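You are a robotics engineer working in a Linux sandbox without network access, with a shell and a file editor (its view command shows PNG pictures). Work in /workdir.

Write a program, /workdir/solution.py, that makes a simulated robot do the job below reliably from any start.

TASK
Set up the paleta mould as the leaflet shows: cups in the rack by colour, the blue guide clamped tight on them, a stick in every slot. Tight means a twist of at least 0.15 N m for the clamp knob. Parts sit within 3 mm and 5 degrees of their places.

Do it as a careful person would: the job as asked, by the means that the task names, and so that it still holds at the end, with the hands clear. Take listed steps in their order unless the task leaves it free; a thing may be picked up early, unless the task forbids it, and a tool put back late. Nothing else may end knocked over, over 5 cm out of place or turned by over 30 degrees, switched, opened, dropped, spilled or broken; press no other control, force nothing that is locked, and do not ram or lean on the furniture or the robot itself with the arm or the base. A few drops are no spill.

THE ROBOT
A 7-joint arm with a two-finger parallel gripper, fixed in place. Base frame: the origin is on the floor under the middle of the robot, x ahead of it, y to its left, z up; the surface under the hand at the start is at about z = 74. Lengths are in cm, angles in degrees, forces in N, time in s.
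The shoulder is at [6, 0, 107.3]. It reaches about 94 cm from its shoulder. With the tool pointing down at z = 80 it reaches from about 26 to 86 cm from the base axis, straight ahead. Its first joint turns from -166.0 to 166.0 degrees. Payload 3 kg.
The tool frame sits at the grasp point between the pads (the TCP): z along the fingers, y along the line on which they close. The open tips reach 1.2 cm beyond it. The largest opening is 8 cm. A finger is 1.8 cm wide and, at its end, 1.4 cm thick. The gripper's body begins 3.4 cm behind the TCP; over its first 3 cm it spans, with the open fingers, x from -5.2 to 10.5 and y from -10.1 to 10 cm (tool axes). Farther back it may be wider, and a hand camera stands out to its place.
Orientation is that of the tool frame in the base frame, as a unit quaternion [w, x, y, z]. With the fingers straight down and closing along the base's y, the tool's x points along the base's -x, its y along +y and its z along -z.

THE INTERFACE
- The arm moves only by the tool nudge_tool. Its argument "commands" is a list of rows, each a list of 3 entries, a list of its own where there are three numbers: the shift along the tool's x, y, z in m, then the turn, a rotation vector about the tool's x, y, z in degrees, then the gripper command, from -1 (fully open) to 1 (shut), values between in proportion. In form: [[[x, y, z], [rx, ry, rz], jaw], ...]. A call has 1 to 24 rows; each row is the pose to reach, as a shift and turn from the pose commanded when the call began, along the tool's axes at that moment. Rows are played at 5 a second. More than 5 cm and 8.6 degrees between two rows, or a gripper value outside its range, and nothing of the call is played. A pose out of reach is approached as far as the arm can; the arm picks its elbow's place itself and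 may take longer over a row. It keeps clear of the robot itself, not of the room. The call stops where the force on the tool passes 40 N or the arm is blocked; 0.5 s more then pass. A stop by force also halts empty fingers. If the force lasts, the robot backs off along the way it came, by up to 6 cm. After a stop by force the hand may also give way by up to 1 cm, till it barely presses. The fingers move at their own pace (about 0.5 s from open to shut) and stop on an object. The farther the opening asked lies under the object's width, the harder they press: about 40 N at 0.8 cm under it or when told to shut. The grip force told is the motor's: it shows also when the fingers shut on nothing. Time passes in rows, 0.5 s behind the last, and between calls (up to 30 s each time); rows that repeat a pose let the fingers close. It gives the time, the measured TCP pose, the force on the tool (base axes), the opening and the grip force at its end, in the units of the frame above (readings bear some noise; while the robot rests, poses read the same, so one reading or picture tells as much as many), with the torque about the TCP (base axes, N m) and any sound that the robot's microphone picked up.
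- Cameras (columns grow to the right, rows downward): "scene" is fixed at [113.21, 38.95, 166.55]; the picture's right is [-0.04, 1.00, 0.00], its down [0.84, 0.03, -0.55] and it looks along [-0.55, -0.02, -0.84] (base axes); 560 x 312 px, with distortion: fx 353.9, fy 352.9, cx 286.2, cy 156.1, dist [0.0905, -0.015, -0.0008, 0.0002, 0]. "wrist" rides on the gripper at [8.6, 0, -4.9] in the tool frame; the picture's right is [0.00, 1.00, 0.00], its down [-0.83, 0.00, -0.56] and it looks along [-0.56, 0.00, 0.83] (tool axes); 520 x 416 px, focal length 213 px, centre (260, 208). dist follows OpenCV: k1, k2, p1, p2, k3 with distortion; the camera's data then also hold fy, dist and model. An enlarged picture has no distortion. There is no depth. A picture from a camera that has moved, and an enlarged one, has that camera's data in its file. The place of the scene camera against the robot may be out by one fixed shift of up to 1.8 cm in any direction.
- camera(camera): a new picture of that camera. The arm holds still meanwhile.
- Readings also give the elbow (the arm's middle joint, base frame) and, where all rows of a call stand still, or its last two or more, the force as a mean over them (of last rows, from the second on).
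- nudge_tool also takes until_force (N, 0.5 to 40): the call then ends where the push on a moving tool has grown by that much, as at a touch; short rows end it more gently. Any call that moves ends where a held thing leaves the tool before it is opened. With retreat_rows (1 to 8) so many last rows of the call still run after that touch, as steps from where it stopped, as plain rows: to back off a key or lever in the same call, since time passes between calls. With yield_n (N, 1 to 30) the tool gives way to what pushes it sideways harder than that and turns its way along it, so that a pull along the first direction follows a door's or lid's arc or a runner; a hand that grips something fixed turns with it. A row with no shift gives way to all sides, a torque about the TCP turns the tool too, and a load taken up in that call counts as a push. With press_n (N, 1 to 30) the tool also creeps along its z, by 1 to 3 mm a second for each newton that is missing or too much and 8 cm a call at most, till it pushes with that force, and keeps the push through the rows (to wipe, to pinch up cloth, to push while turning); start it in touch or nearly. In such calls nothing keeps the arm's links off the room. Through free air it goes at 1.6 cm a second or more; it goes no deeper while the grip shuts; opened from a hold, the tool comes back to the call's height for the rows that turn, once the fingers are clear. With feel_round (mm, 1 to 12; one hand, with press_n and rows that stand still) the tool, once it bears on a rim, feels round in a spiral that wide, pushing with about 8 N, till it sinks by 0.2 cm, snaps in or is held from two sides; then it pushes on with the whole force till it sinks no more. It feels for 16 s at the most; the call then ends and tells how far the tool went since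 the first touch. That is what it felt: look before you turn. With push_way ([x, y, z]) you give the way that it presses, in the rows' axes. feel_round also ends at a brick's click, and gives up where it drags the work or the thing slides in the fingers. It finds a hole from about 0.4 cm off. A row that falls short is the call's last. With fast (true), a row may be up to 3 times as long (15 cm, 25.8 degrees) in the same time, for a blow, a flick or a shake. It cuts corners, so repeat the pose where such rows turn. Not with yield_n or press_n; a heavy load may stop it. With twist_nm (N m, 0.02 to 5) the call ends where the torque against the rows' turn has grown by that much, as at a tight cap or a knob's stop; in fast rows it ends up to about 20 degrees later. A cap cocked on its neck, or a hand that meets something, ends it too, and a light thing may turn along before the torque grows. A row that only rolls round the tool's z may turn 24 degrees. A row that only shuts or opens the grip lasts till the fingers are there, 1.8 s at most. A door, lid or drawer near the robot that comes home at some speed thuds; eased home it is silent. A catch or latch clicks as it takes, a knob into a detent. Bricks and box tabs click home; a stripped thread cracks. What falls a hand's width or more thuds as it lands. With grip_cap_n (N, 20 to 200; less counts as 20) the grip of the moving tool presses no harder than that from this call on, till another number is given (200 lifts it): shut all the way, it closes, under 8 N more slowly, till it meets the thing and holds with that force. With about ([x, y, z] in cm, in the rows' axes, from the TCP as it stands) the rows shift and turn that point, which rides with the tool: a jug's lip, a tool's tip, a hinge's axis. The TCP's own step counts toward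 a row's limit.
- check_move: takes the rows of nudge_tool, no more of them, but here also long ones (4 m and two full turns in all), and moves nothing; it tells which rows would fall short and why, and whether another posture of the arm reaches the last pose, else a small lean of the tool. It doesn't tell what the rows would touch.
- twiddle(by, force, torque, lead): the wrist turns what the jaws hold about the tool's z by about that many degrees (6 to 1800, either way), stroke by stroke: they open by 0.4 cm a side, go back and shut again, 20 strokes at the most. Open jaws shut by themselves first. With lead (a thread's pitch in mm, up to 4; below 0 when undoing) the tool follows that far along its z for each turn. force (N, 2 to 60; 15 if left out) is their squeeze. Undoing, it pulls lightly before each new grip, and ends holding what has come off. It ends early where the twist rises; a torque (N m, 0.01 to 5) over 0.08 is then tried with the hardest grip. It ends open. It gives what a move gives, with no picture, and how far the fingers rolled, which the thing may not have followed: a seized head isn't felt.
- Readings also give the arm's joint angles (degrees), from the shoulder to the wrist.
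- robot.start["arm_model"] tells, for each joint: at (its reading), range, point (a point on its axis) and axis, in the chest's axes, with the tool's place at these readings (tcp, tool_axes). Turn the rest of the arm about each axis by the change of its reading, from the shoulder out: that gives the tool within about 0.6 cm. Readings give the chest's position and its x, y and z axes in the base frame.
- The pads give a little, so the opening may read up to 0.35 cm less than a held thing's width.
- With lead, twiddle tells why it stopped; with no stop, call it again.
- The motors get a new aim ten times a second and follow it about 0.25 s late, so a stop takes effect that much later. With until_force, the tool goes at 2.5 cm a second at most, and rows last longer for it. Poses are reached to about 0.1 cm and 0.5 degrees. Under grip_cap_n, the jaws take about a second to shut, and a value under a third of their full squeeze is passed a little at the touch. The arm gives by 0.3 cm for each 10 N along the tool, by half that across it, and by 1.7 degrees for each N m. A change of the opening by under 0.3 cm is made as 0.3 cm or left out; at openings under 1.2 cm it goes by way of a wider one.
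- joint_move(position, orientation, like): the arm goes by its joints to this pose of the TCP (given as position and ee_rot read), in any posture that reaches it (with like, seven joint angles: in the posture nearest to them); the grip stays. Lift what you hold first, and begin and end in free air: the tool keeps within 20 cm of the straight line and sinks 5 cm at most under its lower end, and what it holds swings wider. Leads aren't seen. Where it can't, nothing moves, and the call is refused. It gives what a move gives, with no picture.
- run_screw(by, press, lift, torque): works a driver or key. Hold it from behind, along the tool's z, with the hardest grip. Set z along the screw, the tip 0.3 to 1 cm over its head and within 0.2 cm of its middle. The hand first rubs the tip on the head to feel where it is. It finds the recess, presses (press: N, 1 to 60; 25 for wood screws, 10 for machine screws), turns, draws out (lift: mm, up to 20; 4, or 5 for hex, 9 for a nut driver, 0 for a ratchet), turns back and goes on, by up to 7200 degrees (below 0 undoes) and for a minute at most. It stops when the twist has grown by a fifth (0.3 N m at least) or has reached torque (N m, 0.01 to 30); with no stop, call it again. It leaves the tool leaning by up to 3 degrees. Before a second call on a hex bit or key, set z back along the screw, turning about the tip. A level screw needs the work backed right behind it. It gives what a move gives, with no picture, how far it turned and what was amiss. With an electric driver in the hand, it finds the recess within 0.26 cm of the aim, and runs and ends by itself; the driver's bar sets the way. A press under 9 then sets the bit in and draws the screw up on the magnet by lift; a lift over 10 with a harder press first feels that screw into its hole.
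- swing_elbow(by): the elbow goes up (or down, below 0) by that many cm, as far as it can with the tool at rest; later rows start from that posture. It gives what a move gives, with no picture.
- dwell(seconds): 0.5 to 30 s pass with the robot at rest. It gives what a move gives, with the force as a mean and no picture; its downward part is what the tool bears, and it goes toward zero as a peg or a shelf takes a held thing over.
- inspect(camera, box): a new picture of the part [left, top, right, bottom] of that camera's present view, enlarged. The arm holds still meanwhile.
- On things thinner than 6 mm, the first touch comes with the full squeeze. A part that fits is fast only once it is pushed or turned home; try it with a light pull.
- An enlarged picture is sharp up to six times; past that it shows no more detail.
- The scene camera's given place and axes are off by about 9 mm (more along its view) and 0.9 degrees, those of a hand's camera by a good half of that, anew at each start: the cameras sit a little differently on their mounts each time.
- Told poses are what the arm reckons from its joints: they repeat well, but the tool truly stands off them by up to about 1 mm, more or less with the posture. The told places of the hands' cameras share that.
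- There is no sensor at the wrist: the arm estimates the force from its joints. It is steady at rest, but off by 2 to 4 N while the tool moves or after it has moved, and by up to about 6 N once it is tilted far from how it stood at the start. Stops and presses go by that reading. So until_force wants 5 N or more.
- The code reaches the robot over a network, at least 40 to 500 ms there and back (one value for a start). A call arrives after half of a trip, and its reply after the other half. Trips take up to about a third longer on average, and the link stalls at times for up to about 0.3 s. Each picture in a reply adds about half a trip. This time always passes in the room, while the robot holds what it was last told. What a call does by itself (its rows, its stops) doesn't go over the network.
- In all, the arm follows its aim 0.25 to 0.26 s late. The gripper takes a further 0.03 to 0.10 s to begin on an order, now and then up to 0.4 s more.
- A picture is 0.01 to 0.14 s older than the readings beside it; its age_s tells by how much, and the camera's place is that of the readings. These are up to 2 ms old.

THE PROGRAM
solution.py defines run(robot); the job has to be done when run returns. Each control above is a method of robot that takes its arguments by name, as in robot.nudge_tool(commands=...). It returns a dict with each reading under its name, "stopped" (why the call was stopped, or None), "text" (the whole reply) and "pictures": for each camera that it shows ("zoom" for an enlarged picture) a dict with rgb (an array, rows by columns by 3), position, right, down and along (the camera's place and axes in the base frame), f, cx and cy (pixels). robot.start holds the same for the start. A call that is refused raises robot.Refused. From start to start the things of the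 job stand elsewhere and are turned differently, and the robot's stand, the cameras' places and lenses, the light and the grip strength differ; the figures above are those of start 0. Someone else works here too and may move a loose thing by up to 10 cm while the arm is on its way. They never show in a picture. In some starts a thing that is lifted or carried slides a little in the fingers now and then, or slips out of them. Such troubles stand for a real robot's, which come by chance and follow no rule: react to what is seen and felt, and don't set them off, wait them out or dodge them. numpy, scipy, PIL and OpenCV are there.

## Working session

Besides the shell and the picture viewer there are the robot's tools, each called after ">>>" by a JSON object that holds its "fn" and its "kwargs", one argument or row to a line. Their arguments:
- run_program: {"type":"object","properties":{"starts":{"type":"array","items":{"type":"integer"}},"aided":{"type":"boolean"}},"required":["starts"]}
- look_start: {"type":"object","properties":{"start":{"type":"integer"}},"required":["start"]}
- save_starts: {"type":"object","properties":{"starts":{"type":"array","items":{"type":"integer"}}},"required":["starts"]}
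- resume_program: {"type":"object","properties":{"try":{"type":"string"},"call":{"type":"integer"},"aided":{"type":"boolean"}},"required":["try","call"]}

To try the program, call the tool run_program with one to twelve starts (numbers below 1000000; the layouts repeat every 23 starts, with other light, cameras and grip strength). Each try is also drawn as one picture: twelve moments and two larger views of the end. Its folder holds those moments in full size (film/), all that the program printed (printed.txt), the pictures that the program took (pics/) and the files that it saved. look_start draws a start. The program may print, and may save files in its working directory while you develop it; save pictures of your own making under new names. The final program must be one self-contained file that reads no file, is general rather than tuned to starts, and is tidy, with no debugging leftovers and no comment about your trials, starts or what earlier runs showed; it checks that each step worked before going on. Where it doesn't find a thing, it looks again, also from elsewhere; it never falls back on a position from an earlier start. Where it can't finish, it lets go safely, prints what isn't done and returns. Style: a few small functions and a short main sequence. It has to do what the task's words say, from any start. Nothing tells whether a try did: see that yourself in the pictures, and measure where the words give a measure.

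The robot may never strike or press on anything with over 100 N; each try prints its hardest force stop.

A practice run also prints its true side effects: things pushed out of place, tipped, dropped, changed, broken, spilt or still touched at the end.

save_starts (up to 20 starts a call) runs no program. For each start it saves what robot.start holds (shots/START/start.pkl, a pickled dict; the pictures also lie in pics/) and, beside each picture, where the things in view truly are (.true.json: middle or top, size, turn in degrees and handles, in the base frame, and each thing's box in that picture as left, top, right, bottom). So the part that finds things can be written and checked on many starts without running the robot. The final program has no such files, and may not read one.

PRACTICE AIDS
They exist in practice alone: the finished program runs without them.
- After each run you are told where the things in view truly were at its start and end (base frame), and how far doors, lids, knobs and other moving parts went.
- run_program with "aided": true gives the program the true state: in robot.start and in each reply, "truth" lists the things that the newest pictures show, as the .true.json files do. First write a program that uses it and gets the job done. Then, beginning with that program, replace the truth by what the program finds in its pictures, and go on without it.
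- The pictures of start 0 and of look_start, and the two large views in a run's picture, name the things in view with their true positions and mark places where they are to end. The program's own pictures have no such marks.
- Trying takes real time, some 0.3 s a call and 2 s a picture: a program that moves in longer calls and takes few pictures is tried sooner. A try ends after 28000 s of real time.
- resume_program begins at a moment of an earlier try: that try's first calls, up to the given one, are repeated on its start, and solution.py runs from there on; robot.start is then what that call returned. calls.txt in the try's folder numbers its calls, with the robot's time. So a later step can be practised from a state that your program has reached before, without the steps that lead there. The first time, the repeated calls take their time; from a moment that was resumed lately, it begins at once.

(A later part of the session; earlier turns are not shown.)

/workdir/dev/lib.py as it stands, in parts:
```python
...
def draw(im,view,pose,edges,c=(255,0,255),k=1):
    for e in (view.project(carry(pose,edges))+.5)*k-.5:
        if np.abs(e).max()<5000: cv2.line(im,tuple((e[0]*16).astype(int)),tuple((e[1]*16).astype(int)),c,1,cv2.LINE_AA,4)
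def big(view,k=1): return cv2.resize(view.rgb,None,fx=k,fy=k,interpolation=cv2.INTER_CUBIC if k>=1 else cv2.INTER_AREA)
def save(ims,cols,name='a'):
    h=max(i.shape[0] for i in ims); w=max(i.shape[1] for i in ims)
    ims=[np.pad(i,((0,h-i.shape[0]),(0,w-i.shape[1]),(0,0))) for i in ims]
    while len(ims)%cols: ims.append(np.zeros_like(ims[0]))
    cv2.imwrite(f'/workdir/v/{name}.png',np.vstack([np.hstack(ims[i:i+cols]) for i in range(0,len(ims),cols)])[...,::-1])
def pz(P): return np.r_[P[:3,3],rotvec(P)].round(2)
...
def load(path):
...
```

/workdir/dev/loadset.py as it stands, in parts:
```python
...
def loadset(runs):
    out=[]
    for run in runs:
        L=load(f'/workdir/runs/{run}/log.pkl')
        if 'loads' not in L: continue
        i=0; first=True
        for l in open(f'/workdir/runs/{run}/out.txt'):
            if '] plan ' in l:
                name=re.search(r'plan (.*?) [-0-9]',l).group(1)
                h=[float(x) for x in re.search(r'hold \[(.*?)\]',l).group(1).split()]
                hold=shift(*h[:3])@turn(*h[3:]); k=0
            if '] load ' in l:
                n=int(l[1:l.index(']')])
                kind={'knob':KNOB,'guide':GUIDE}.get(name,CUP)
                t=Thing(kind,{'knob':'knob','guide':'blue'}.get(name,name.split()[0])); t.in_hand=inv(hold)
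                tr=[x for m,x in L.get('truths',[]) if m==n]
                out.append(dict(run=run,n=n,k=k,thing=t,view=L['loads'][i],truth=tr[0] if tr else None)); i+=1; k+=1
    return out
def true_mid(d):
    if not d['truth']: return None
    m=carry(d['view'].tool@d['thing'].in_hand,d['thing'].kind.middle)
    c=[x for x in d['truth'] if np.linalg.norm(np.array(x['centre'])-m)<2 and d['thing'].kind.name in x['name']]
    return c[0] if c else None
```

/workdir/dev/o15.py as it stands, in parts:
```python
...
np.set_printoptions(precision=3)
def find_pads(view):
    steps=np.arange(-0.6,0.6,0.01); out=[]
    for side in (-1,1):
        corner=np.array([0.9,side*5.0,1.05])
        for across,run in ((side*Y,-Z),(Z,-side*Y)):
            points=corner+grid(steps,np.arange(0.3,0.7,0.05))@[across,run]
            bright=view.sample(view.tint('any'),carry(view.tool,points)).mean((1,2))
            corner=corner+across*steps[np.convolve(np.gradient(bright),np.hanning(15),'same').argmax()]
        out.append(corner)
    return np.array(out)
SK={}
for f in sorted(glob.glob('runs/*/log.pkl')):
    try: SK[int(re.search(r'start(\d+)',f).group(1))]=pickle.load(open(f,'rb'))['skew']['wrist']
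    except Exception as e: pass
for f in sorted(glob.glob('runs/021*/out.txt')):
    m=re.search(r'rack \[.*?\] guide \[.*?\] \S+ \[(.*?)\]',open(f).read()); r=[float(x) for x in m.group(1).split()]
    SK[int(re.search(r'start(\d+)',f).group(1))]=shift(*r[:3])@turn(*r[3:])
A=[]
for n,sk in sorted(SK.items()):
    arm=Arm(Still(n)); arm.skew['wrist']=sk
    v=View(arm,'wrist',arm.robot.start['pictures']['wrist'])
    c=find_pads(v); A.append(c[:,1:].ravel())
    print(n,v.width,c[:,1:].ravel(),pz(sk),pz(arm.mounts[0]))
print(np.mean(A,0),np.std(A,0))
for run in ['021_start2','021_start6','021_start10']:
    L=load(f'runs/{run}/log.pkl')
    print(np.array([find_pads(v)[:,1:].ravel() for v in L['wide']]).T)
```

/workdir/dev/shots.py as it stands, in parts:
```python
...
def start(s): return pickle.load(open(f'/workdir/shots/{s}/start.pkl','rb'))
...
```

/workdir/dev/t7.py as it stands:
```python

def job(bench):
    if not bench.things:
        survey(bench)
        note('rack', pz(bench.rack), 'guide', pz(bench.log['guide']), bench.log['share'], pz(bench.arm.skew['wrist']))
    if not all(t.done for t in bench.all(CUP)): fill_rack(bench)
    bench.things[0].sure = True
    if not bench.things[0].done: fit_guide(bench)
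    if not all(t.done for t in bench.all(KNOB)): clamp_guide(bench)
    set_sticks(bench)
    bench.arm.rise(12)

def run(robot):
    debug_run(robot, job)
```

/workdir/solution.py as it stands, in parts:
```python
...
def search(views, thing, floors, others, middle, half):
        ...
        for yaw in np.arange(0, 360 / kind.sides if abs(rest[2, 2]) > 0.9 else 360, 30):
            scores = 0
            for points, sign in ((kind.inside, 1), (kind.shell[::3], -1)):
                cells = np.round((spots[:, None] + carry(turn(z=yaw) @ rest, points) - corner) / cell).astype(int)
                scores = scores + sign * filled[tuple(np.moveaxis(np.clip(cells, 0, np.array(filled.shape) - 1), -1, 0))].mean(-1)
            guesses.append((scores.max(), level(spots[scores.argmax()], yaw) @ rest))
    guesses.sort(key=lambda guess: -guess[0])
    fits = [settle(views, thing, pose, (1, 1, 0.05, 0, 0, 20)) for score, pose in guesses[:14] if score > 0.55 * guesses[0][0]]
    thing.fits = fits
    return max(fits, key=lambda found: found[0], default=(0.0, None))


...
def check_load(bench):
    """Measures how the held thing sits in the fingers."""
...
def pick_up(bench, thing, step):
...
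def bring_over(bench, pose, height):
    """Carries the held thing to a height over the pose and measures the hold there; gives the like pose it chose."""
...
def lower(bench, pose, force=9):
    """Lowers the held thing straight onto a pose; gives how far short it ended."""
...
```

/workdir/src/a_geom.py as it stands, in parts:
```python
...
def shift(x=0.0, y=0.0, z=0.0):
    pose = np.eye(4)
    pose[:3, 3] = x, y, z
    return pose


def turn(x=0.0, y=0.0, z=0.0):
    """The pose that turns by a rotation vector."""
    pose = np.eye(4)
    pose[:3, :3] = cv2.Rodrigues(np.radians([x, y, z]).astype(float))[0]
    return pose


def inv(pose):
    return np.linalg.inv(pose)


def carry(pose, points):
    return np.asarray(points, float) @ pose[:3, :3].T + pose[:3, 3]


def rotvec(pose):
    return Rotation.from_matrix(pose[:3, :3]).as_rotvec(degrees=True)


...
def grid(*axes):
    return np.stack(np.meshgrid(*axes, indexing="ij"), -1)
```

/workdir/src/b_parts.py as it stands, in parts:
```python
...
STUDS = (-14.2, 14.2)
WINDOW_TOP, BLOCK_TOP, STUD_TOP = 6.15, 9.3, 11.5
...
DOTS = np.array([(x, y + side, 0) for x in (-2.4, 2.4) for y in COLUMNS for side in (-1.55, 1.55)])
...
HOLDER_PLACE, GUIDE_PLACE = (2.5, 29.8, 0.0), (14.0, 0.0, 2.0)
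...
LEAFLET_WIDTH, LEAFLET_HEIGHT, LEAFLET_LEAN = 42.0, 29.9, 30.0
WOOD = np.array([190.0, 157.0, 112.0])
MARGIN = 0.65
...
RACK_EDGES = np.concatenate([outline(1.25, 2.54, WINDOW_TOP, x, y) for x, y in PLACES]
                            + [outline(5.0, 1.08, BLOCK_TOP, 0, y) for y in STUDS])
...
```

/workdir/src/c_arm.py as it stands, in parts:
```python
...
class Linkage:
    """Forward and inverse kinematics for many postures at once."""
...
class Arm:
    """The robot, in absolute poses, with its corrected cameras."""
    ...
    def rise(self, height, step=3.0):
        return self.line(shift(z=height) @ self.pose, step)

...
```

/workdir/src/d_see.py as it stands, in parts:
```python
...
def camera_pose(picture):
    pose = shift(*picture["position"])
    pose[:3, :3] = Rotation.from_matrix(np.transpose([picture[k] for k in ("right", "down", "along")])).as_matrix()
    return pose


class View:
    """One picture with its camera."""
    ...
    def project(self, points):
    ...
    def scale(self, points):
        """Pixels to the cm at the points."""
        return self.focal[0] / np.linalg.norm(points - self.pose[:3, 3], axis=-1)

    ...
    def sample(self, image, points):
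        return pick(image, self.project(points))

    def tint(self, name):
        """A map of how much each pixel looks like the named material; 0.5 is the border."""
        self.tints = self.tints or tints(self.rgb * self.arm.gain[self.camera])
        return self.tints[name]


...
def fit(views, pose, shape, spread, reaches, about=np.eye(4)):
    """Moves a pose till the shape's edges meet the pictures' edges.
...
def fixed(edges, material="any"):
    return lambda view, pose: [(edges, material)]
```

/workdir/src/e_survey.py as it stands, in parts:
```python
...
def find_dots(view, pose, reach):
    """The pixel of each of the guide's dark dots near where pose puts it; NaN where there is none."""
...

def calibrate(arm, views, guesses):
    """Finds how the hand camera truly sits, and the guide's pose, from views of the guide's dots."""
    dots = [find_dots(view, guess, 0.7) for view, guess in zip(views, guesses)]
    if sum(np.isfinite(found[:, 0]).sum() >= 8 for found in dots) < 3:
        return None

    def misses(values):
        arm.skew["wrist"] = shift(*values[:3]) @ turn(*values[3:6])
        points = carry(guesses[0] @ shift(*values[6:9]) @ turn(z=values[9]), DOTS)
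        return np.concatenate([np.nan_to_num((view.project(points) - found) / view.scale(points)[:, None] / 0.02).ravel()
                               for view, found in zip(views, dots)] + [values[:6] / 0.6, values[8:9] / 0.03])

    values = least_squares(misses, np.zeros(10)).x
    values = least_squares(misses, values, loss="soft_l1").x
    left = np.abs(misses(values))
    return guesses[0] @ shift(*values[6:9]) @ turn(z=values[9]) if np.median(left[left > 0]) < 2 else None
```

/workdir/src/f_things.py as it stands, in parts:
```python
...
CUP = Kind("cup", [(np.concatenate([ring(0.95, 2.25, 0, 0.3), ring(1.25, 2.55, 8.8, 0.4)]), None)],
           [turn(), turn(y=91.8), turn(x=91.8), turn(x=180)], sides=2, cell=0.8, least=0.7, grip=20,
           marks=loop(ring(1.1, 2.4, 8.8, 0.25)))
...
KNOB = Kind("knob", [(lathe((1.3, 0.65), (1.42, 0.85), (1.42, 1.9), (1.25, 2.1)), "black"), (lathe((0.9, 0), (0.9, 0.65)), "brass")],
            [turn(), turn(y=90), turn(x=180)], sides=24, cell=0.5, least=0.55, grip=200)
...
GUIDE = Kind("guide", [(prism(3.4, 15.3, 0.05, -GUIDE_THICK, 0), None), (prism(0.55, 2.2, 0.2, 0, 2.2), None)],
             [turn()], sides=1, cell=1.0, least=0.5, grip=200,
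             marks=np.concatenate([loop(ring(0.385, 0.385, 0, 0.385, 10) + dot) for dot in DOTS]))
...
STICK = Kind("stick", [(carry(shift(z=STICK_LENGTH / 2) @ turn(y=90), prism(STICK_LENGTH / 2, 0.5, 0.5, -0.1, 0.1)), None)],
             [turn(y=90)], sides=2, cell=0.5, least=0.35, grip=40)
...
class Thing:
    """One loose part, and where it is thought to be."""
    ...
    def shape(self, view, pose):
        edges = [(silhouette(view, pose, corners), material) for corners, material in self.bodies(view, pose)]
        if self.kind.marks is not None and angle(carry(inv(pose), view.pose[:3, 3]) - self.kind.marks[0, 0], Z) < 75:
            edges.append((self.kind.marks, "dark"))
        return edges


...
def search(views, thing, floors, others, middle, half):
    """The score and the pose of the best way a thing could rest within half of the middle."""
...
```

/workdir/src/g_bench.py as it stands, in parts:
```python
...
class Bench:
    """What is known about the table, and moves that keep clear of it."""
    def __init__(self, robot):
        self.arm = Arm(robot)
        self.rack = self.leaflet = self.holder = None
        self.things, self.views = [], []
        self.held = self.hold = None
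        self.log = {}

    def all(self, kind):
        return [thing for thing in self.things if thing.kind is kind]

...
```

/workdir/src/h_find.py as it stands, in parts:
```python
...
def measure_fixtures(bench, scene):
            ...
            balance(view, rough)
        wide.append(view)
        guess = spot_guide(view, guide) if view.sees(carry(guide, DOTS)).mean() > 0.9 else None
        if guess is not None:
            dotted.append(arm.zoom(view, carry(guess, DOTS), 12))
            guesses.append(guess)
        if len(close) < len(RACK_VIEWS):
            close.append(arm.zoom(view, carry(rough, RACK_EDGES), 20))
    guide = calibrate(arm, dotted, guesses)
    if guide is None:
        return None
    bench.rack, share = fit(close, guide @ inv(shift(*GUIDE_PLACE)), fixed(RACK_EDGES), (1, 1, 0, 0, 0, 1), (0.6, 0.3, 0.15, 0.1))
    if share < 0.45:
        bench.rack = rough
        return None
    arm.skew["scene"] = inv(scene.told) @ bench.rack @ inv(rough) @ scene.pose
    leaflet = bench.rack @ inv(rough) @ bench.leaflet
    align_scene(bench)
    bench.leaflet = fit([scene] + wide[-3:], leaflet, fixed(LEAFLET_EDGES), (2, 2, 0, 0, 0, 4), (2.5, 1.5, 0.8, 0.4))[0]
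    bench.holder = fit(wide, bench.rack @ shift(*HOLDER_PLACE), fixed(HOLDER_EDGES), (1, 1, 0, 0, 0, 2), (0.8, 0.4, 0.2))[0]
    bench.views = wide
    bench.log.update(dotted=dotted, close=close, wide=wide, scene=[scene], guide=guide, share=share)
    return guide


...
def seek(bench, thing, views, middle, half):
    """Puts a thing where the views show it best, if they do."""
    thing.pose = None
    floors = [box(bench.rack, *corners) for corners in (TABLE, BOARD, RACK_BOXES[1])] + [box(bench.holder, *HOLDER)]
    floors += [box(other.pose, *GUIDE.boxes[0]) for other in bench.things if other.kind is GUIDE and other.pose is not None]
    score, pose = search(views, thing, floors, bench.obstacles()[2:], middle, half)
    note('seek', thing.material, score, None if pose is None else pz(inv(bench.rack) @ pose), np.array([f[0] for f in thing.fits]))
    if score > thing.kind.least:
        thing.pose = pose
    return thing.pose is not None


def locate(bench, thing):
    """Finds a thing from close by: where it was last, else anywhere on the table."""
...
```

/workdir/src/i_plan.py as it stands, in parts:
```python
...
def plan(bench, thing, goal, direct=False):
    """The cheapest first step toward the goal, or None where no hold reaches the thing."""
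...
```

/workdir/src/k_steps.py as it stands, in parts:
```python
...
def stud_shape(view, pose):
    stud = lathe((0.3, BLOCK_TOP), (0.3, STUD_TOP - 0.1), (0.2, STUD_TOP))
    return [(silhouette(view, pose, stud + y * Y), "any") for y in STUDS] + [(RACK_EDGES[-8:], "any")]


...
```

```bash
cd /workdir && python3 - <<'E'
import re
p='src/e_survey.py'
s=open(p).read()
a=s.index('def calibrate(')
s=s[:a]+'''def find_pads(view):
    """The pixels of the outer corners of the two dark finger pads."""
    steps, corners = np.arange(-0.6, 0.6, 0.01), PADS.copy()
    for corner in corners:
        outward = np.sign(corner[1]) * Y
        for across, run in ((outward, -Z), (Z, -outward)):
            points = corner + grid(steps, np.arange(0.3, 0.7, 0.05)) @ [across, run]
            bright = view.sample(view.tint("any"), carry(view.tool, points)).mean((1, 2))
            corner += across * steps[np.convolve(np.gradient(bright), np.hanning(15), "same").argmax()]
    return view.project(carry(view.tool, corners))


def calibrate(arm, views, guesses, wide):
    """Finds how the hand camera truly sits, and the guide's pose, from the guide's dots and the open fingers."""
    dots = [find_dots(view, guess, 0.7) for view, guess in zip(views, guesses)]
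    if sum(np.isfinite(found[:, 0]).sum() >= 8 for found in dots) < 3:
        return None

    def misses(values, pads):
        arm.skew["wrist"] = shift(*values[:3]) @ turn(*values[3:6])
        points, wobbles = carry(guesses[0] @ shift(*values[6:9]) @ turn(z=values[9]), DOTS), values[10:].reshape(-1, 3)
        far = [np.nan_to_num((view.project(points + wobble) - found) / view.scale(points)[:, None] / 0.02).ravel()
               for view, found, wobble in zip(views, dots, wobbles)]
        near = [(wide[-1].project(carry(wide[-1].tool, PADS)) - found).ravel() / 0.2 for found in pads]
        return np.concatenate(far + near + [values[:6] / 0.6, values[8:9] / 0.03, values[10:] / WOB])

    values = least_squares(misses, np.zeros(10 + 3 * len(views)), args=([],)).x
    misses(values, [])
    pads = [np.median([find_pads(view) for view in wide], 0)][:USE]
    values = least_squares(misses, values, loss="soft_l1", args=(pads,)).x
    left = np.abs(misses(values, pads))
    return guesses[0] @ shift(*values[6:9]) @ turn(z=values[9]) if np.median(left[left > 0]) < 2 else None
'''
open(p,'w').write(s)
p='src/b_parts.py'
s=open(p).read()
s=s.replace('WOOD = np','PADS = np.array([(0.9, -4.9, 1.04), (0.9, 4.9, 1.04)])\nWOOD = np')
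open(p,'w').write(s)
E
cat > dev/o16.py <<'E'
import sys,re,os; sys.path.insert(0,'/workdir/dev')
import lib
from lib import *
np.set_printoptions(precision=2)
for run,off in [('021_start2',(-.06,.15,.08)),('021_start6',(0,-.05,.11)),('021_start10',(.04,-.02,.03))]:
    L=load(f'runs/{run}/log.pkl')
    r=[float(x) for x in re.search(r'rack \[(.*?)\]',open(f'runs/{run}/out.txt').read()).group(1).split()]
    rack=shift(*r[:3])@turn(*r[3:]); true=rack@shift(*off)
    for use,wob in [(0,1e-4),(0,.05),(1,1e-4),(1,.02),(1,.05)]:
        lib.USE,lib.WOB=use,wob
        g=calibrate(L['arm'],L['dotted'],[L['guide']]*len(L['dotted']),L['wide'])
        rk,sh=fit(L['close'], g @ inv(shift(*GUIDE_PLACE)), fixed(RACK_EDGES), (1, 1, 0, 0, 0, 1), (0.6, 0.3, 0.15, 0.1))
        v=L['wide'][-1]
        print(run,use,wob,pz(L['arm'].skew['wrist']),'rack',pz(inv(true)@rk)[[0,1,2,5]],round(sh,2),(np.median([find_pads(v) for v in L['wide']],0)-v.project(carry(v.tool,PADS))).ravel())
E
python3 dev/o16.py
```

```text
021_start2 0 0.0001 [-0.01 -0.03  0.24  0.44  0.33 -0.15] rack [ 0.05 -0.06 -0.09 -0.34] 0.85 [-1.9   0.01 -1.8  -0.04]
021_start2 0 0.05 [ 0.03 -0.03  0.25  0.43  0.27 -0.16] rack [ 0.06 -0.04 -0.08 -0.35] 0.83 [-1.14  0.04 -1.33 -0.17]
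021_start2 1 0.0001 [ 0.06 -0.03  0.25  0.44  0.2  -0.18] rack [ 0.06 -0.05 -0.08 -0.37] 0.84 [-0.75  0.05 -0.88 -0.16]
021_start2 1 0.02 [ 0.09 -0.03  0.25  0.43  0.2  -0.1 ] rack [ 0.07 -0.01 -0.07 -0.44] 0.79 [ 0.07  0.01  0.02 -0.09]
021_start2 1 0.05 [ 0.09 -0.03  0.25  0.43  0.22 -0.11] rack [ 0.07 -0.   -0.07 -0.44] 0.79 [ 0.07  0.01 -0.04 -0.01]
021_start6 0 0.0001 [-0.2  -0.4   0.42  0.3  -0.22  0.15] rack [-0.    0.05 -0.12 -0.  ] 0.77 [-0.37 -0.91 -1.17 -0.85]
021_start6 0 0.05 [-0.21 -0.37  0.4   0.34 -0.18  0.09] rack [-0.    0.04 -0.11  0.05] 0.81 [-0.73 -0.04 -1.11 -0.16]
021_start6 1 0.0001 [-0.16 -0.37  0.4   0.33 -0.28  0.13] rack [-0.    0.06 -0.09 -0.02] 0.78 [ 0.06 -0.04 -0.33 -0.11]
021_start6 1 0.02 [-0.16 -0.37  0.39  0.33 -0.26  0.14] rack [-0.    0.07 -0.09 -0.05] 0.8 [ 0.06  0.03 -0.14  0.02]
021_start6 1 0.05 [-0.17 -0.37  0.38  0.34 -0.22  0.13] rack [-0.01  0.07 -0.1  -0.04] 0.8 [ 0.    0.   -0.    0.02]
021_start10 0 0.0001 [-0.08  0.07  0.22 -0.46  0.32  0.33] rack [-0.04  0.02 -0.04 -0.  ] 0.74 [1.73 0.86 1.89 0.19]
021_start10 0 0.05 [-0.11  0.08  0.19 -0.45  0.35  0.31] rack [-0.05  0.   -0.03  0.05] 0.79 [0.7  1.38 1.8  0.72]
021_start10 1 0.0001 [-0.16  0.05  0.23 -0.47  0.47  0.38] rack [-0.05  0.01 -0.06  0.03] 0.74 [ 0.32  0.2   0.42 -0.06]
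021_start10 1 0.02 [-0.16  0.05  0.23 -0.45  0.39  0.41] rack [-0.05 -0.01 -0.07  0.02] 0.75 [-0.01  0.16  0.13 -0.13]
021_start10 1 0.05 [-0.15  0.05  0.23 -0.46  0.34  0.42] rack [-0.05 -0.02 -0.06  0.03] 0.72 [-0.11  0.16 -0.02 -0.08]
```

```bash
cd /workdir && python3 - <<'E'
p='src/e_survey.py'
s=open(p).read()
a=s.index('def calibrate(')
s=s[:a]+'''def calibrate(arm, views, guesses, pads):
    """Finds how the hand camera truly sits, and the guide's pose, from its dots and from views of the open fingers."""
    dots = [find_dots(view, guess, 0.7) for view, guess in zip(views, guesses)]
    if sum(np.isfinite(found[:, 0]).sum() >= 8 for found in dots) < 3:
        return None
    corners = np.median([find_pads(view) for view in pads], 0) if pads else None

    def misses(values):
        arm.skew["wrist"] = shift(*values[:3]) @ turn(*values[3:6])
        points = carry(guesses[0] @ shift(*values[6:9]) @ turn(z=values[9]), DOTS)
        far = [np.nan_to_num((view.project(points) - found) / view.scale(points)[:, None] / 0.02).ravel()
               for view, found in zip(views, dots)]
        near = [(view.project(carry(view.tool, PADS)) - corners).ravel() / 0.07 for view in pads[-1:]]
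        return np.concatenate(far + near + [values[:6] / 0.6, values[8:9] / 0.03])

    values = least_squares(misses, np.zeros(10)).x
    values = least_squares(misses, values, loss="soft_l1").x
    left = np.abs(misses(values))
    return guesses[0] @ shift(*values[6:9]) @ turn(z=values[9]) if np.median(left[left > 0]) < 2 else None
'''
open(p,'w').write(s)
p='src/h_find.py'
s=open(p).read()
s=s.replace('''    guide = calibrate(arm, dotted, guesses)
    if guide is None:
''','''    guide = calibrate(arm, dotted, guesses, [])
    if guide is not None:
        guide = calibrate(arm, dotted, [guide] * len(dotted), wide)
    if guide is None:
''')
open(p,'w').write(s)
p='dev/loadset.py'
s=open(p).read()
s=s.replace("        i=0; first=True\n","        i=0\n        if 'dotted' in L:\n            g=calibrate(L['arm'],L['dotted'],[L['guide']]*len(L['dotted']),L['wide']); L['rack0']=g@inv(shift(*GUIDE_PLACE))\n").replace("truth=tr[0] if tr else None)","truth=tr[0] if tr else None,rack=L.get('rack0'))")
open(p,'w').write(s)
E
cat > dev/o17.py <<'E'
import sys; sys.path.insert(0,'/workdir/dev')
from loadset import *
D=[d for d in loadset(['021_start2','021_start6','021_start10']) if d['thing'].kind is CUP and true_mid(d)]
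def variant(d,starts):
    t,v=d['thing'],d['view']; best=None
    for (slide,swing),reaches in starts:
        guess=shift(z=-slide)@v.tool@turn(y=swing)@t.in_hand
        pose,share=fit([v],guess,t.shape,(0.5,0.03,0.5,1,6,1),reaches,inv(guess)@v.tool)
        if best is None or share>best[0]: best=share,pose
    return best
LONG=(0.7,0.4,0.25,0.15,0.1); SHORT=(0.3,0.3,0.2,0.15,0.1)
for name,starts in dict(long=[((0,0),LONG)],short=[((0,0),SHORT)],both=[((0,0),LONG),((0,0),SHORT)],many=[((0,0),LONG),((0,0),SHORT),((0,4),SHORT),((0,-4),SHORT)]).items():
    E=[];S=[];P=[]
    for d in D:
        sh,pose=variant(d,starts); v=d['view']
        E.append((carry(pose,4.4*Z)-true_mid(d)['centre'])@v.tool[:3,:3]); S.append(sh); P.append(pose)
    E=np.array(E); print(name,E.mean(0),E.std(0),np.mean(S).round(2),[(d['run'][9:],d['n'],e.round(2).tolist()) for d,e in zip(D,E) if np.abs(e-E.mean(0))[:2].max()>0.22])
E
python3 dev/o17.py
```

```text
long [-0.07 -0.    0.14] [0.09 0.06 0.06] 0.62 [('2', 372, [-0.52, 0.11, 0.24])]
short [-0.05 -0.    0.15] [0.08 0.05 0.05] 0.63 []
both [-0.05 -0.    0.14] [0.08 0.05 0.05] 0.63 []
many [-0.05  0.    0.14] [0.08 0.05 0.05] 0.65 []
```

```bash
cd /workdir && python3 - <<'E'
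import json,glob,collections
c=collections.Counter()
for f in glob.glob('shots/*/pics/*.true.json'):
    d=json.load(open(f))
    for t in d['things']: c[t['name']]+=1
print(c); print({k:v for k,v in d.items() if k!='things'})
E
ls runs/021_start10/ runs/021_start10/film | head -30; grep -h "something has moved\|bystander" runs/*/out.txt | head; cat runs/021_start10/printed.txt | cut -c1-300 | head
```

```text
Counter({'paleta stick': 682, 'red paleta cup': 172, 'yellow paleta cup': 172, 'green paleta cup': 172, 'purple paleta cup': 172, 'clamp knob': 4, 'stick guide': 2})
{'time_s': 0.0}
runs/021_start10/:
calls.txt
cups.cp
film
film.png
guide.cp
knobs.cp
log.pkl
out.txt
pics
printed.txt
solution.py
sticks.cp

runs/021_start10/film:
00_0s.png
01_31s.png
02_81s.png
03_127s.png
04_185s.png
05_257s.png
06_318s.png
07_444s.png
08_686s.png
09_923s.png
10_1095s.png
11_1231s.png
EXC ValueError('operands could not be broadcast together with shapes (28,28,28) (28,28,28,3) ')
```

View /workdir/runs/021_start10/film.png

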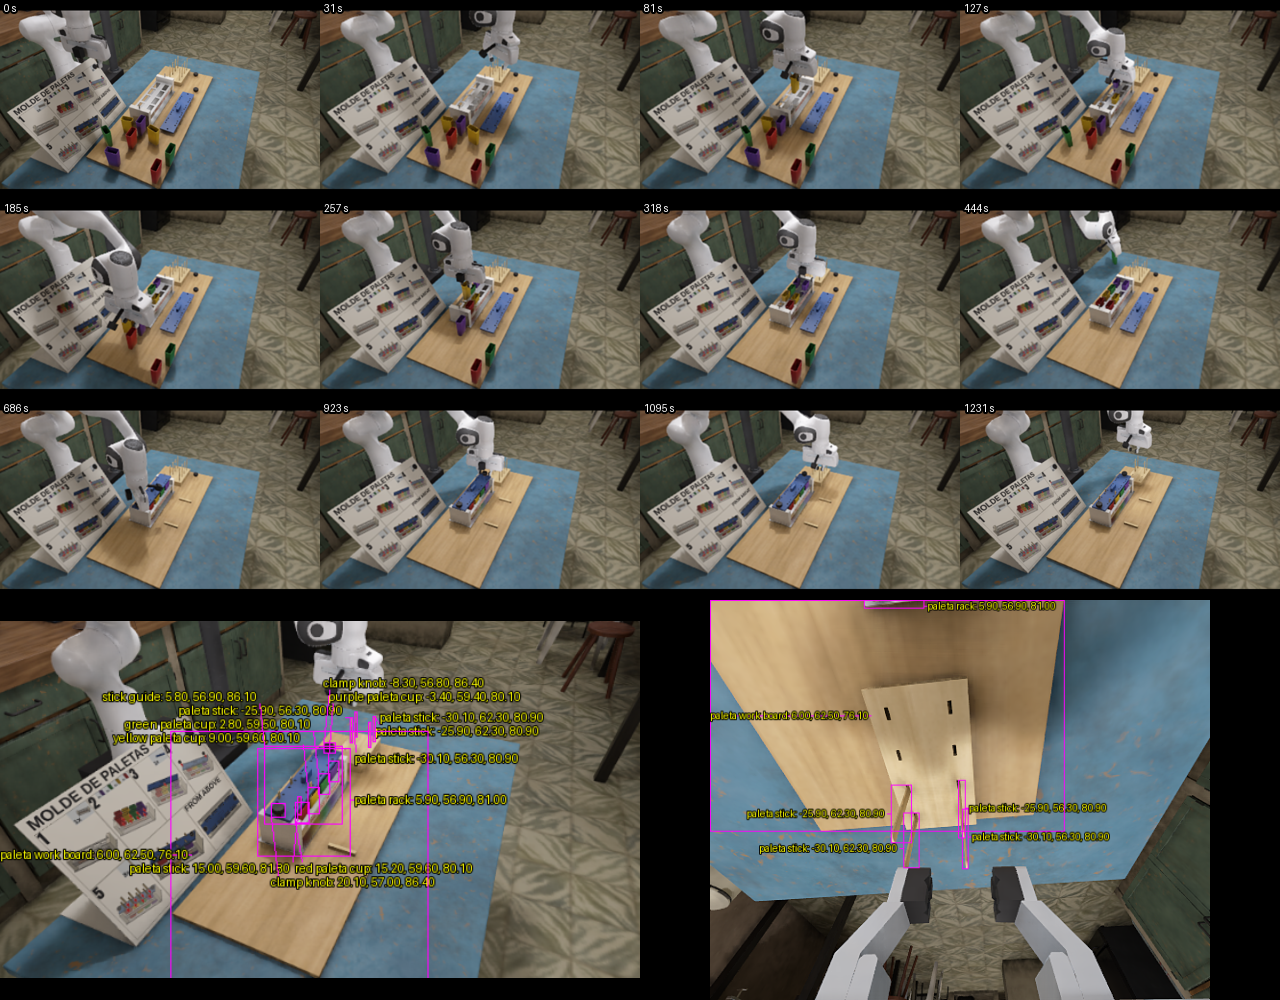

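```bash
cd /workdir && cat >> dev/lib.py <<'E'
def pics(run,arm,pat='*_wrist'):
    """Views from a try's pics folder (tool pose from the mount)."""
    out=[]
    mount=np.mean(arm.mounts,0); mount[:3,:3]=Rotation.from_matrix(mount[:3,:3]).as_matrix()
    for f in sorted(glob.glob(f'/workdir/runs/{run}/pics/{pat}.json')):
        p=json.load(open(f)); p=p.get('camera',p) if isinstance(p.get('camera'),dict) else p
        p['rgb']=cv2.imread(f[:-4]+'png')[...,::-1].copy()
        arm.pose=camera_pose(p)@inv(mount); arm.width=getattr(arm,'width',2.5)
        v=View(arm,'scene' if 'scene' in f else 'wrist',p); v.name=f.split('/')[-1][:-5]; out.append(v)
    return out
E
cat runs/021_start2/pics/$(ls runs/021_start2/pics | grep wrist.json | sed -n 12p) | cut -c1-500
cat > dev/o18.py <<'E'
import sys,re; sys.path.insert(0,'/workdir/dev')
from lib import *
ims=[]
for run in ['021_start2','021_start6','021_start10']:
    L=load(f'runs/{run}/log.pkl')
    g=calibrate(L['arm'],L['dotted'],[L['guide']]*len(L['dotted']),L['wide'])
    rack,sh=fit(L['close'], g @ inv(shift(*GUIDE_PLACE)), fixed(RACK_EDGES), (1, 1, 0, 0, 0, 1), (0.6, 0.3, 0.15, 0.1))
    last=None
    for v in pics(run,L['arm']):
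        p=carry(inv(rack),v.tool[:3,3])
        if abs(p[0])<4 and abs(p[1])<11 and 17.5<p[2]<19.5:
            r=[]
            for d in (shift(),shift(.3,-.3),shift(-.3,.3)@turn(z=1)):
                pose,sh=fit([v],rack@d,fixed(RACK_EDGES),(0.3,0.3,0,0,0,0.5),(0.6,0.4,0.25,0.15,0.1))
                r+=[*pz(inv(rack)@pose)[[0,1,5]],sh]
            r.append(fit([v],rack@shift(2,3),fixed(RACK_EDGES),(0.3,0.3,0,0,0,0.5),(0.6,0.4,0.25,0.15,0.1))[1])
            print(run[4:],v.name[:3],p.round(0),np.array(r))
            if run.endswith('t2'):
                im=big(v); draw(im,v,pose,RACK_EDGES); ims.append(im)
save(ims[:6],3)
E
python3 dev/o18.py
```

```text
{"position": [59.57, 14.35, 91.17], "right": [-0.5443, 0.8389, -0.0025], "down": [0.6918, 0.4506, 0.5642], "along": [0.4744, 0.3054, -0.8256], "f": 212.8, "cx": 260.0, "cy": 208.0, "age_s": 0.027}
start2 054 [ 2. -9. 18.] [-0.02 -0.05 -0.01  0.39 -0.02 -0.05 -0.05  0.39 -0.05 -0.04  0.33  0.4   0.22]
start2 110 [-3.  9. 18.] [-0.03 -0.03  0.03  0.74 -0.03 -0.03  0.04  0.74 -0.02 -0.03  0.17  0.74  0.22]
start2 165 [ 2.  3. 18.] [-0.03 -0.04  0.12  0.58 -0.02 -0.05  0.12  0.57 -0.03 -0.04  0.26  0.55  0.24]
start2 255 [ 3.  9. 19.] [-0.03 -0.01 -0.19  0.51 -0.03 -0.02 -0.17  0.51 -0.02 -0.01 -0.03  0.5   0.16]
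start2 290 [-3.  3. 19.] [-0.01 -0.06 -0.11  0.57 -0.01 -0.06 -0.11  0.57 -0.02 -0.05  0.05  0.57  0.19]
start2 353 [-3. -3. 19.] [-0.   -0.03  0.16  0.59 -0.   -0.03  0.14  0.59 -0.03 -0.03  0.34  0.58  0.23]
start2 414 [ 3. -3. 19.] [-0.01  0.01  0.05  0.43 -0.01  0.01  0.04  0.43 -0.01  0.01  0.17  0.44  0.3 ]
start2 502 [ -3. -10.  19.] [ 0.07 -0.07 -0.17  0.3   0.07 -0.07 -0.17  0.3  -0.07 -0.07  0.61  0.28  0.2 ]
start6 062 [-3.  3. 18.] [-0.05 -0.03  0.07  0.59 -0.05 -0.03  0.06  0.6  -0.06 -0.03  0.21  0.59  0.21]
start6 092 [-3.  9. 18.] [-0.04 -0.07 -0.01  0.69 -0.04 -0.08  0.    0.69 -0.03 -0.07  0.18  0.69  0.25]
start6 119 [ 3. -9. 18.] [-0.02 -0.01  0.08  0.41 -0.02 -0.01  0.07  0.41 -0.07 -0.    0.58  0.39  0.17]
start6 144 [ 3. -3. 18.] [-0.04 -0.04  0.08  0.41 -0.04 -0.04  0.07  0.41 -0.07  0.15  0.73  0.35  0.2 ]
start6 172 [ 3.  3. 19.] [-0.03 -0.06  0.14  0.46 -0.03 -0.06  0.12  0.46 -0.03 -0.04  0.31  0.44  0.24]
start6 196 [-3. -9. 19.] [-0.01 -0.05 -0.04  0.35 -0.01 -0.06 -0.05  0.35 -0.07 -0.05  0.32  0.35  0.19]
start6 222 [-3. -3. 19.] [ 0.01 -0.02 -0.08  0.41  0.01 -0.03 -0.1   0.41 -0.02  0.2   0.16  0.36  0.12]
start6 248 [ 3.  9. 19.] [-0.06 -0.07 -0.08  0.57 -0.06 -0.07 -0.03  0.58 -0.05 -0.08  0.21  0.53  0.22]
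start10 055 [ 3. -3. 18.] [ 0.   -0.02  0.26  0.44  0.01 -0.02  0.25  0.43 -0.01 -0.01  0.41  0.43  0.19]
start10 083 [-2.  9. 18.] [ 0.03 -0.05 -0.11  0.64  0.03 -0.05 -0.1   0.63  0.04 -0.04  0.1   0.67  0.2 ]
start10 115 [-3.  3. 18.] [ 0.02 -0.05  0.11  0.56  0.02 -0.05  0.11  0.56  0.02 -0.04  0.31  0.54  0.18]
start10 142 [ 3. -9. 18.] [-0.03  0.05  0.41  0.36 -0.02  0.05  0.37  0.37 -0.08  0.06  0.82  0.35  0.18]
start10 169 [-3. -3. 19.] [ 0.01 -0.01  0.11  0.48  0.01 -0.01  0.11  0.47  0.01 -0.    0.23  0.46  0.14]
start10 220 [ 3.  9. 19.] [ 0.   -0.   -0.03  0.36  0.01 -0.   -0.    0.36 -0.56 -0.    0.42  0.27  0.14]
start10 275 [-3. -9. 19.] [-0.    0.    0.16  0.48  0.   -0.    0.13  0.49 -0.02  0.01  0.47  0.53  0.16]
start10 328 [ 3.  3. 19.] [ 0.02 -0.02  0.19  0.45  0.02 -0.02  0.16  0.45  0.01 -0.    0.41  0.41  0.12]
```

```bash
cd /workdir && cat > dev/o19.py <<'E'
import sys; sys.path.insert(0,'/workdir/dev')
from loadset import *
D=[d for d in loadset(['021_start6']) if d['thing'].kind is KNOB]
ims=[]
for d in D:
    t,v=d['thing'],d['view']
    guess=v.tool@t.in_hand
    pose,share=fit([v],guess,t.shape,(0.5,0.03,0.5,1,6,1),(0.7,0.4,0.25,0.15,0.1),inv(guess)@v.tool)
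    print(d['n'],pz(inv(v.tool)@pose@inv(guess)@v.tool),round(share,2),pz(inv(d['rack'])@v.tool)[:3])
    if d['n'] in (267,271,276,351,357,397):
        im=big(v,1)
        for e,m in t.shape(v,pose): draw(im,v,pose,e,(0,255,255))
        for e,m in stud_shape(v,d['rack']): draw(im,v,d['rack'],e,(255,0,255))
        ims.append(im)
save(ims,3)
E
python3 dev/o19.py
```

```text
267 [ 0.01  0.01 -0.05 -0.31  0.8   0.02] 0.39 [10.71 19.16  5.15]
271 [-0.04  0.01 -0.04 -0.16  0.81  0.  ] 0.44 [ -0.12 -14.29  14.7 ]
276 [-0.02  0.01 -0.02 -0.26  0.18 -0.  ] 0.42 [ -0.02 -14.34  14.27]
281 [-0.02  0.01 -0.13 -0.09  0.38 -0.02] 0.42 [ -0.04 -14.31  14.26]
286 [-0.02  0.01 -0.03 -0.3   0.52  0.  ] 0.43 [  0.18 -14.22  14.37]
291 [-0.01  0.01 -0.04 -0.21  0.88 -0.01] 0.4 [ -0.27 -14.37  14.35]
296 [ 0.04  0.02 -0.08 -0.2   1.18 -0.02] 0.49 [  0.03 -14.    14.35]
301 [ 0.06  0.02 -0.09 -0.14  1.26 -0.02] 0.49 [ -0.04 -14.52  14.36]
306 [ 0.06  0.01 -0.09 -0.18  1.09 -0.03] 0.46 [  0.13 -14.14  14.31]
311 [ 0.03  0.01 -0.07 -0.12  0.82 -0.01] 0.46 [ -0.11 -14.58  14.29]
316 [ 0.07  0.01 -0.08 -0.07  1.05 -0.03] 0.38 [  0.22 -14.41  14.32]
321 [-0.04  0.02 -0.02 -0.33  0.04 -0.01] 0.42 [ -0.37 -14.18  14.34]
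351 [ 0.04  0.01 -0.   -0.14 -0.16 -0.01] 0.51 [-19.78  43.95   3.93]
357 [ 0.02  0.01  0.   -0.01 -0.28 -0.02] 0.39 [ -0.08 -14.31  14.98]
393 [ 0.1   0.   -0.   -0.16  1.92  0.03] 0.45 [21.81  5.5   5.23]
397 [ 0.03  0.01  0.07 -0.17  0.17  0.  ] 0.47 [ 0.14 14.13 14.91]
```

View /workdir/v/a.png

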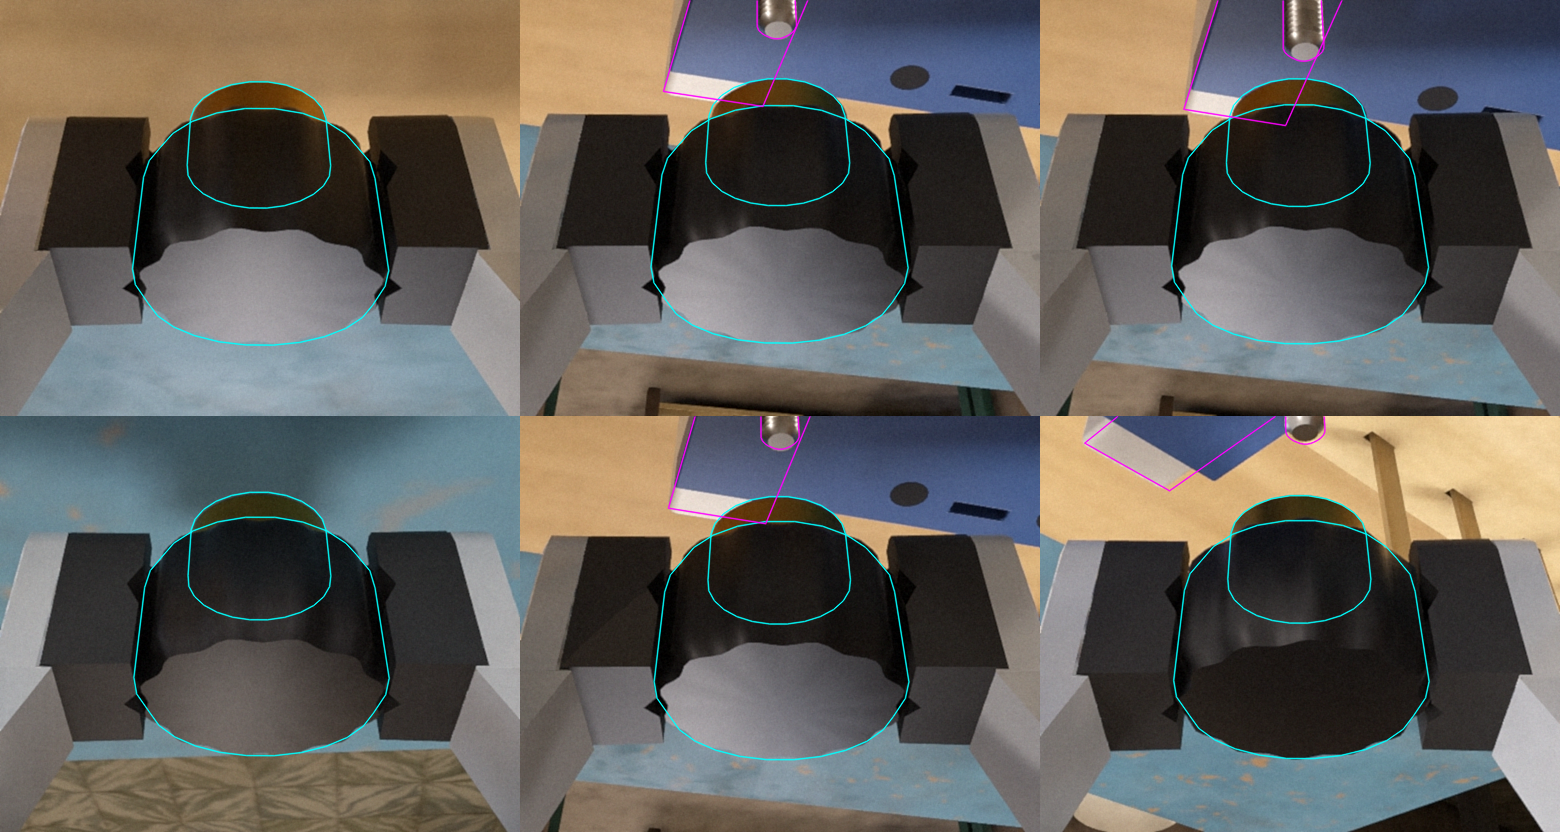

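```bash
cd /workdir && for r in 019_start1 021_start6 021_start10; do sed -n '/plan stick/,$p' runs/$r/out.txt | grep -E ' lower ' | sed -E 's/.*lower (True|False) \[ *(\S+) +(\S+) +(\S+).*/\4/' | tr '\n' ' '; echo; done; for r in 016_start1 018_start1; do tail -1 runs/$r/calls.txt; ls runs/$r/*.cp; done; ls runs/01[2-9]*/*.cp; tail -3 runs/016_start1/out.txt | cut -c1-200; python3 - <<'E'
import sys; sys.path.insert(0,'/workdir/dev')
from lib import *
L=load('runs/021_start6/log.pkl')
save([big(v,.6) for v in L['placed']],4)
E
```

```text
0.01 0.05 -0.05 0.07 0.01 -9.22 0.05 -9.22 0.04 -0.03 
0.05 0.1 -9.38 -0.14 0.06 0.02 0.01 -0.1 0.04 
-0.06 0.02 0.04 0. 
344 605.7 s nudge_tool
runs/016_start1/sticks.cp
449 836.7 s inspect
runs/018_start1/sticks.cp
runs/012_start1/cups.cp
runs/013_start1/guide.cp
runs/014_start1/guide.cp
runs/016_start1/sticks.cp
runs/017_start1/knobs.cp
runs/017_start1/sticks.cp
runs/018_start1/sticks.cp
runs/019_start1/sticks.cp
    raise Trouble("no clear way for the arm")
<run_path>.Trouble: no clear way for the arm
```

View /workdir/v/a.png

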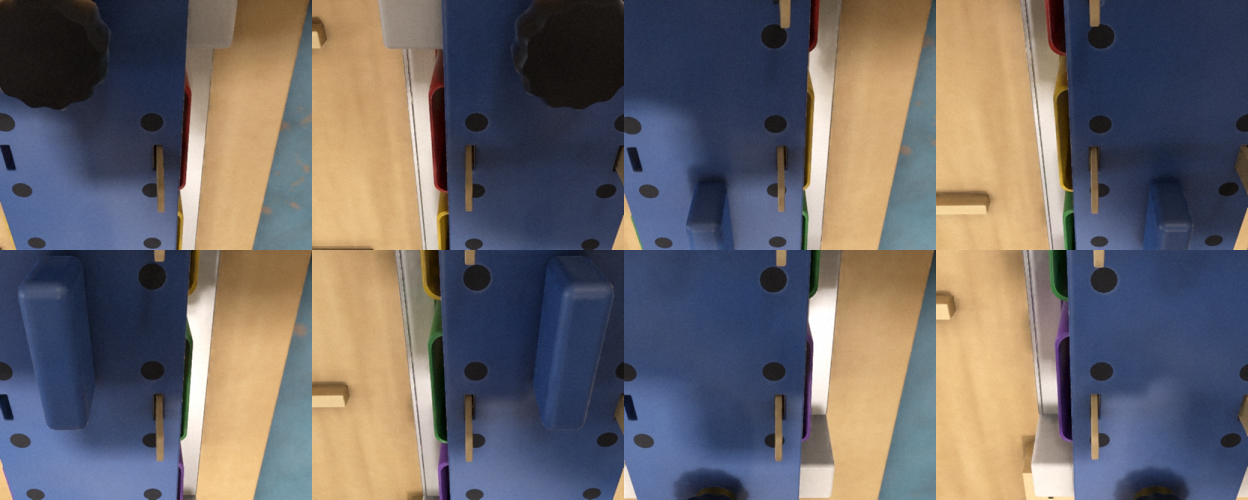

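```bash
cd /workdir && python3 - <<'E'
import re,glob
for p in glob.glob('src/*.py'):
    s=open(p).read()
    s=re.sub(r"bench\.log\.setdefault\('(\w+)', \[\]\)\.append\((\w+)\)",r"keep('\1', \2)",s)
    s=re.sub(r"bench\.log\.setdefault\('(\w+)', \[\]\)\.extend\((\w+)\)",r"keep('\1', *\2)",s)
    s=s.replace("    bench.log.update(dotted=dotted, close=close, wide=wide, scene=[scene], guide=guide, share=share)\n",
      "    keep('dotted', *dotted), keep('close', *close), keep('wide', *wide), keep('scene', scene), LOG.update(guide=guide)\n    note('rack', pz(bench.rack), 'guide', pz(guide), share, pz(arm.skew['wrist']), 'leaflet', pz(inv(bench.rack) @ bench.leaflet), 'holder', pz(inv(bench.rack) @ bench.holder))\n")
    s=s.replace("        self.log = {}\n","").replace("    thing.fits = fits\n","").replace(", np.array([f[0] for f in thing.fits]))",")")
    open(p,'w').write(s)
E
cat > dev/dbg.py <<'E'


def pz(P): return np.r_[P[:3,3],rotvec(P)].round(2)
OUT, START, LOG, BLOB = [], [], {}, None
def note(*a):
    if OUT:
        print('[%d]' % OUT[1].n, *[round(float(x), 2) if isinstance(x, (float, np.floating)) else x for x in a], file=OUT[0], flush=True)
def keep(name, *views):
    LOG.setdefault(name, []).extend(dict({k: x for k, x in v.__dict__.items() if k not in ('arm', 'tints')}, n=OUT[1].n, held=(B[0].held.kind.name, B[0].held.material, B[0].held.in_hand) if B[0].held else None) for v in views)

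ROUTINE = ('stopped', 't', 'position', 'force', 'mean force', 'wrist_torque', 'width', 'grip_force', 'fingers rolled', 'strokes', 'pictures', 'text', 'truth', 'chest', 'elbow', 'joint', 'ee_rot', 'taken', 'stops so far')
class Counted:
    def __init__(self, robot): self.r, self.n, self.truth, self.truths, self.joints = robot, 0, None, [], []
    def __getattr__(self, k):
        f = getattr(self.r, k)
        if not callable(f) or k == 'Refused': return f
        def g(**kw):
            self.n += 1
            r = f(**kw)
            if r.get('truth') and k == 'inspect': self.truth = r['truth']; self.truths.append((self.n, r['truth']))
            if 'joint angles' in r: self.joints.append((self.n, k, r['t'], r['position'], r['joint angles'], r['elbow'], r['width']))
            extra = {x: r[x] for x in r if not x.startswith(ROUTINE) and 'times; it has' not in x and not (k == 'swing_elbow' and 'out of reach' in x)}
            stop = r.get('stopped')
            if extra or (stop and 'as was asked' not in stop and 'twist at' not in stop): note('  !', k, 't=%.1f' % r.get('t', 0), stop and stop[:90], str(extra)[:200], r.get('position'), r.get('joint angles'), r.get('width'))
            return r
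        return g

def dump(bench):
    import pickle
    arm = bench.arm
    pickle.dump(dict(LOG, truths=OUT[1].truths, joints=OUT[1].joints, skew=arm.skew, gain=arm.gain, mounts=arm.mounts, rack=bench.rack, board=getattr(bench, 'board', None), leaflet=bench.leaflet, holder=bench.holder,
                     things=[(t.kind.name, t.material, t.pose, t.done) for t in bench.things]), open('log.pkl', 'wb'))

B = []
def debug_run(robot, job):
    import traceback, time, resource
    np.set_printoptions(suppress=True, linewidth=200, precision=2)
    robot = Counted(robot)
    OUT[:] = [open('out.txt', 'w'), robot]
    START[:] = [robot.start]
    LOG.clear()
    bench = restore(robot, BLOB) if BLOB and robot.start.get('t', 1) > 0 else Bench(robot)
    B[:] = [bench]
    try:
        job(bench)
        note('END cpu', time.process_time(), 'MB', resource.getrusage(resource.RUSAGE_SELF).ru_maxrss // 1024)
    except Exception as e:
        note(traceback.format_exc())
        print('EXC', repr(e)[:150])
    finally:
        dump(bench)

def checkpoint(bench, name):
    import pickle
    arm = bench.arm
    pickle.dump(dict(n=OUT[1].n, start={k: v for k, v in START[0].items() if k != 'pictures'},
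                     arm={k: v for k, v in arm.__dict__.items() if k not in ('robot', 'linkage')},
                     bench={k: v for k, v in bench.__dict__.items() if k not in ('arm', 'things', 'views', 'log', 'held', 'hold')},
                     things=[dict(t.__dict__, kind=t.kind.name) for t in bench.things]), open(name + '.cp', 'wb'))
    note('CHECKPOINT', name)

def restore(robot, blob):
    import pickle, base64
    D = pickle.loads(base64.b64decode(blob))
    START[:] = [D['start']]
    kinds = {k.name: k for k in (CUP, KNOB, GUIDE, STICK)}
    arm = Arm.__new__(Arm); arm.__dict__.update(D['arm']); arm.robot = robot; arm.linkage = Linkage(D['start'])
    bench = Bench.__new__(Bench); bench.board = D['bench']['rack']; bench.__dict__.update(D['bench']); bench.arm, bench.held, bench.hold, bench.views = arm, None, None, []
    bench.things = []
    for d in D['things']:
        t = Thing(kinds[d['kind']], d['material']); t.__dict__.update(d, kind=kinds[d['kind']]); bench.things.append(t)
    robot.n = D['n']
    return bench
E
cat >> dev/lib.py <<'E'
def keep(*a): pass
E
sed -i "/note('rack', pz(bench.rack), 'guide', pz(bench.log/d" dev/t7.py
cat > dev/t6.py <<'E'

def job(bench):
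    arm = bench.arm
    knob = bench.all(KNOB)[0]
    locate(bench, knob)
    goal = bench.rack @ shift(0, STUDS[0], STUD_TOP - 0.75)
    pick_up(bench, knob, plan(bench, knob, goal))
    goal = bring_over(bench, goal, 2.5)
    for dx, dy in ((0, 0), (0.1, 0), (-0.1, 0), (0, 0.1), (0, -0.1), (0.25, 0), (0, -0.25), (-0.3, 0.3)):
        g = shift(dx, dy) @ goal
        short = lower(bench, g, 6)
        tool = goal @ inv(knob.in_hand)
        if short > 0.35:
            r = arm.note(arm.robot.nudge_tool(commands=[[[0, 0, 0], [0, 0, 0], -1 + 2 * (1 - arm.opening / 8)]] * 3, press_n=8, feel_round=5))
            note('FEEL', dx, dy, arm.pose[:3, 3] - tool[:3, 3], r['force'], r['t'], r['stopped'], [l for l in r['text'].split('\n') if 'fe' in l][:2])
        else:
            note('IN', dx, dy, arm.pose[:3, 3] - tool[:3, 3])
        arm.rise(2)
        check_load(bench)

def run(robot):
    debug_run(robot, job)
E
dev/mk t6 runs/021_start6/guide.cp
```

```text
call 246
```

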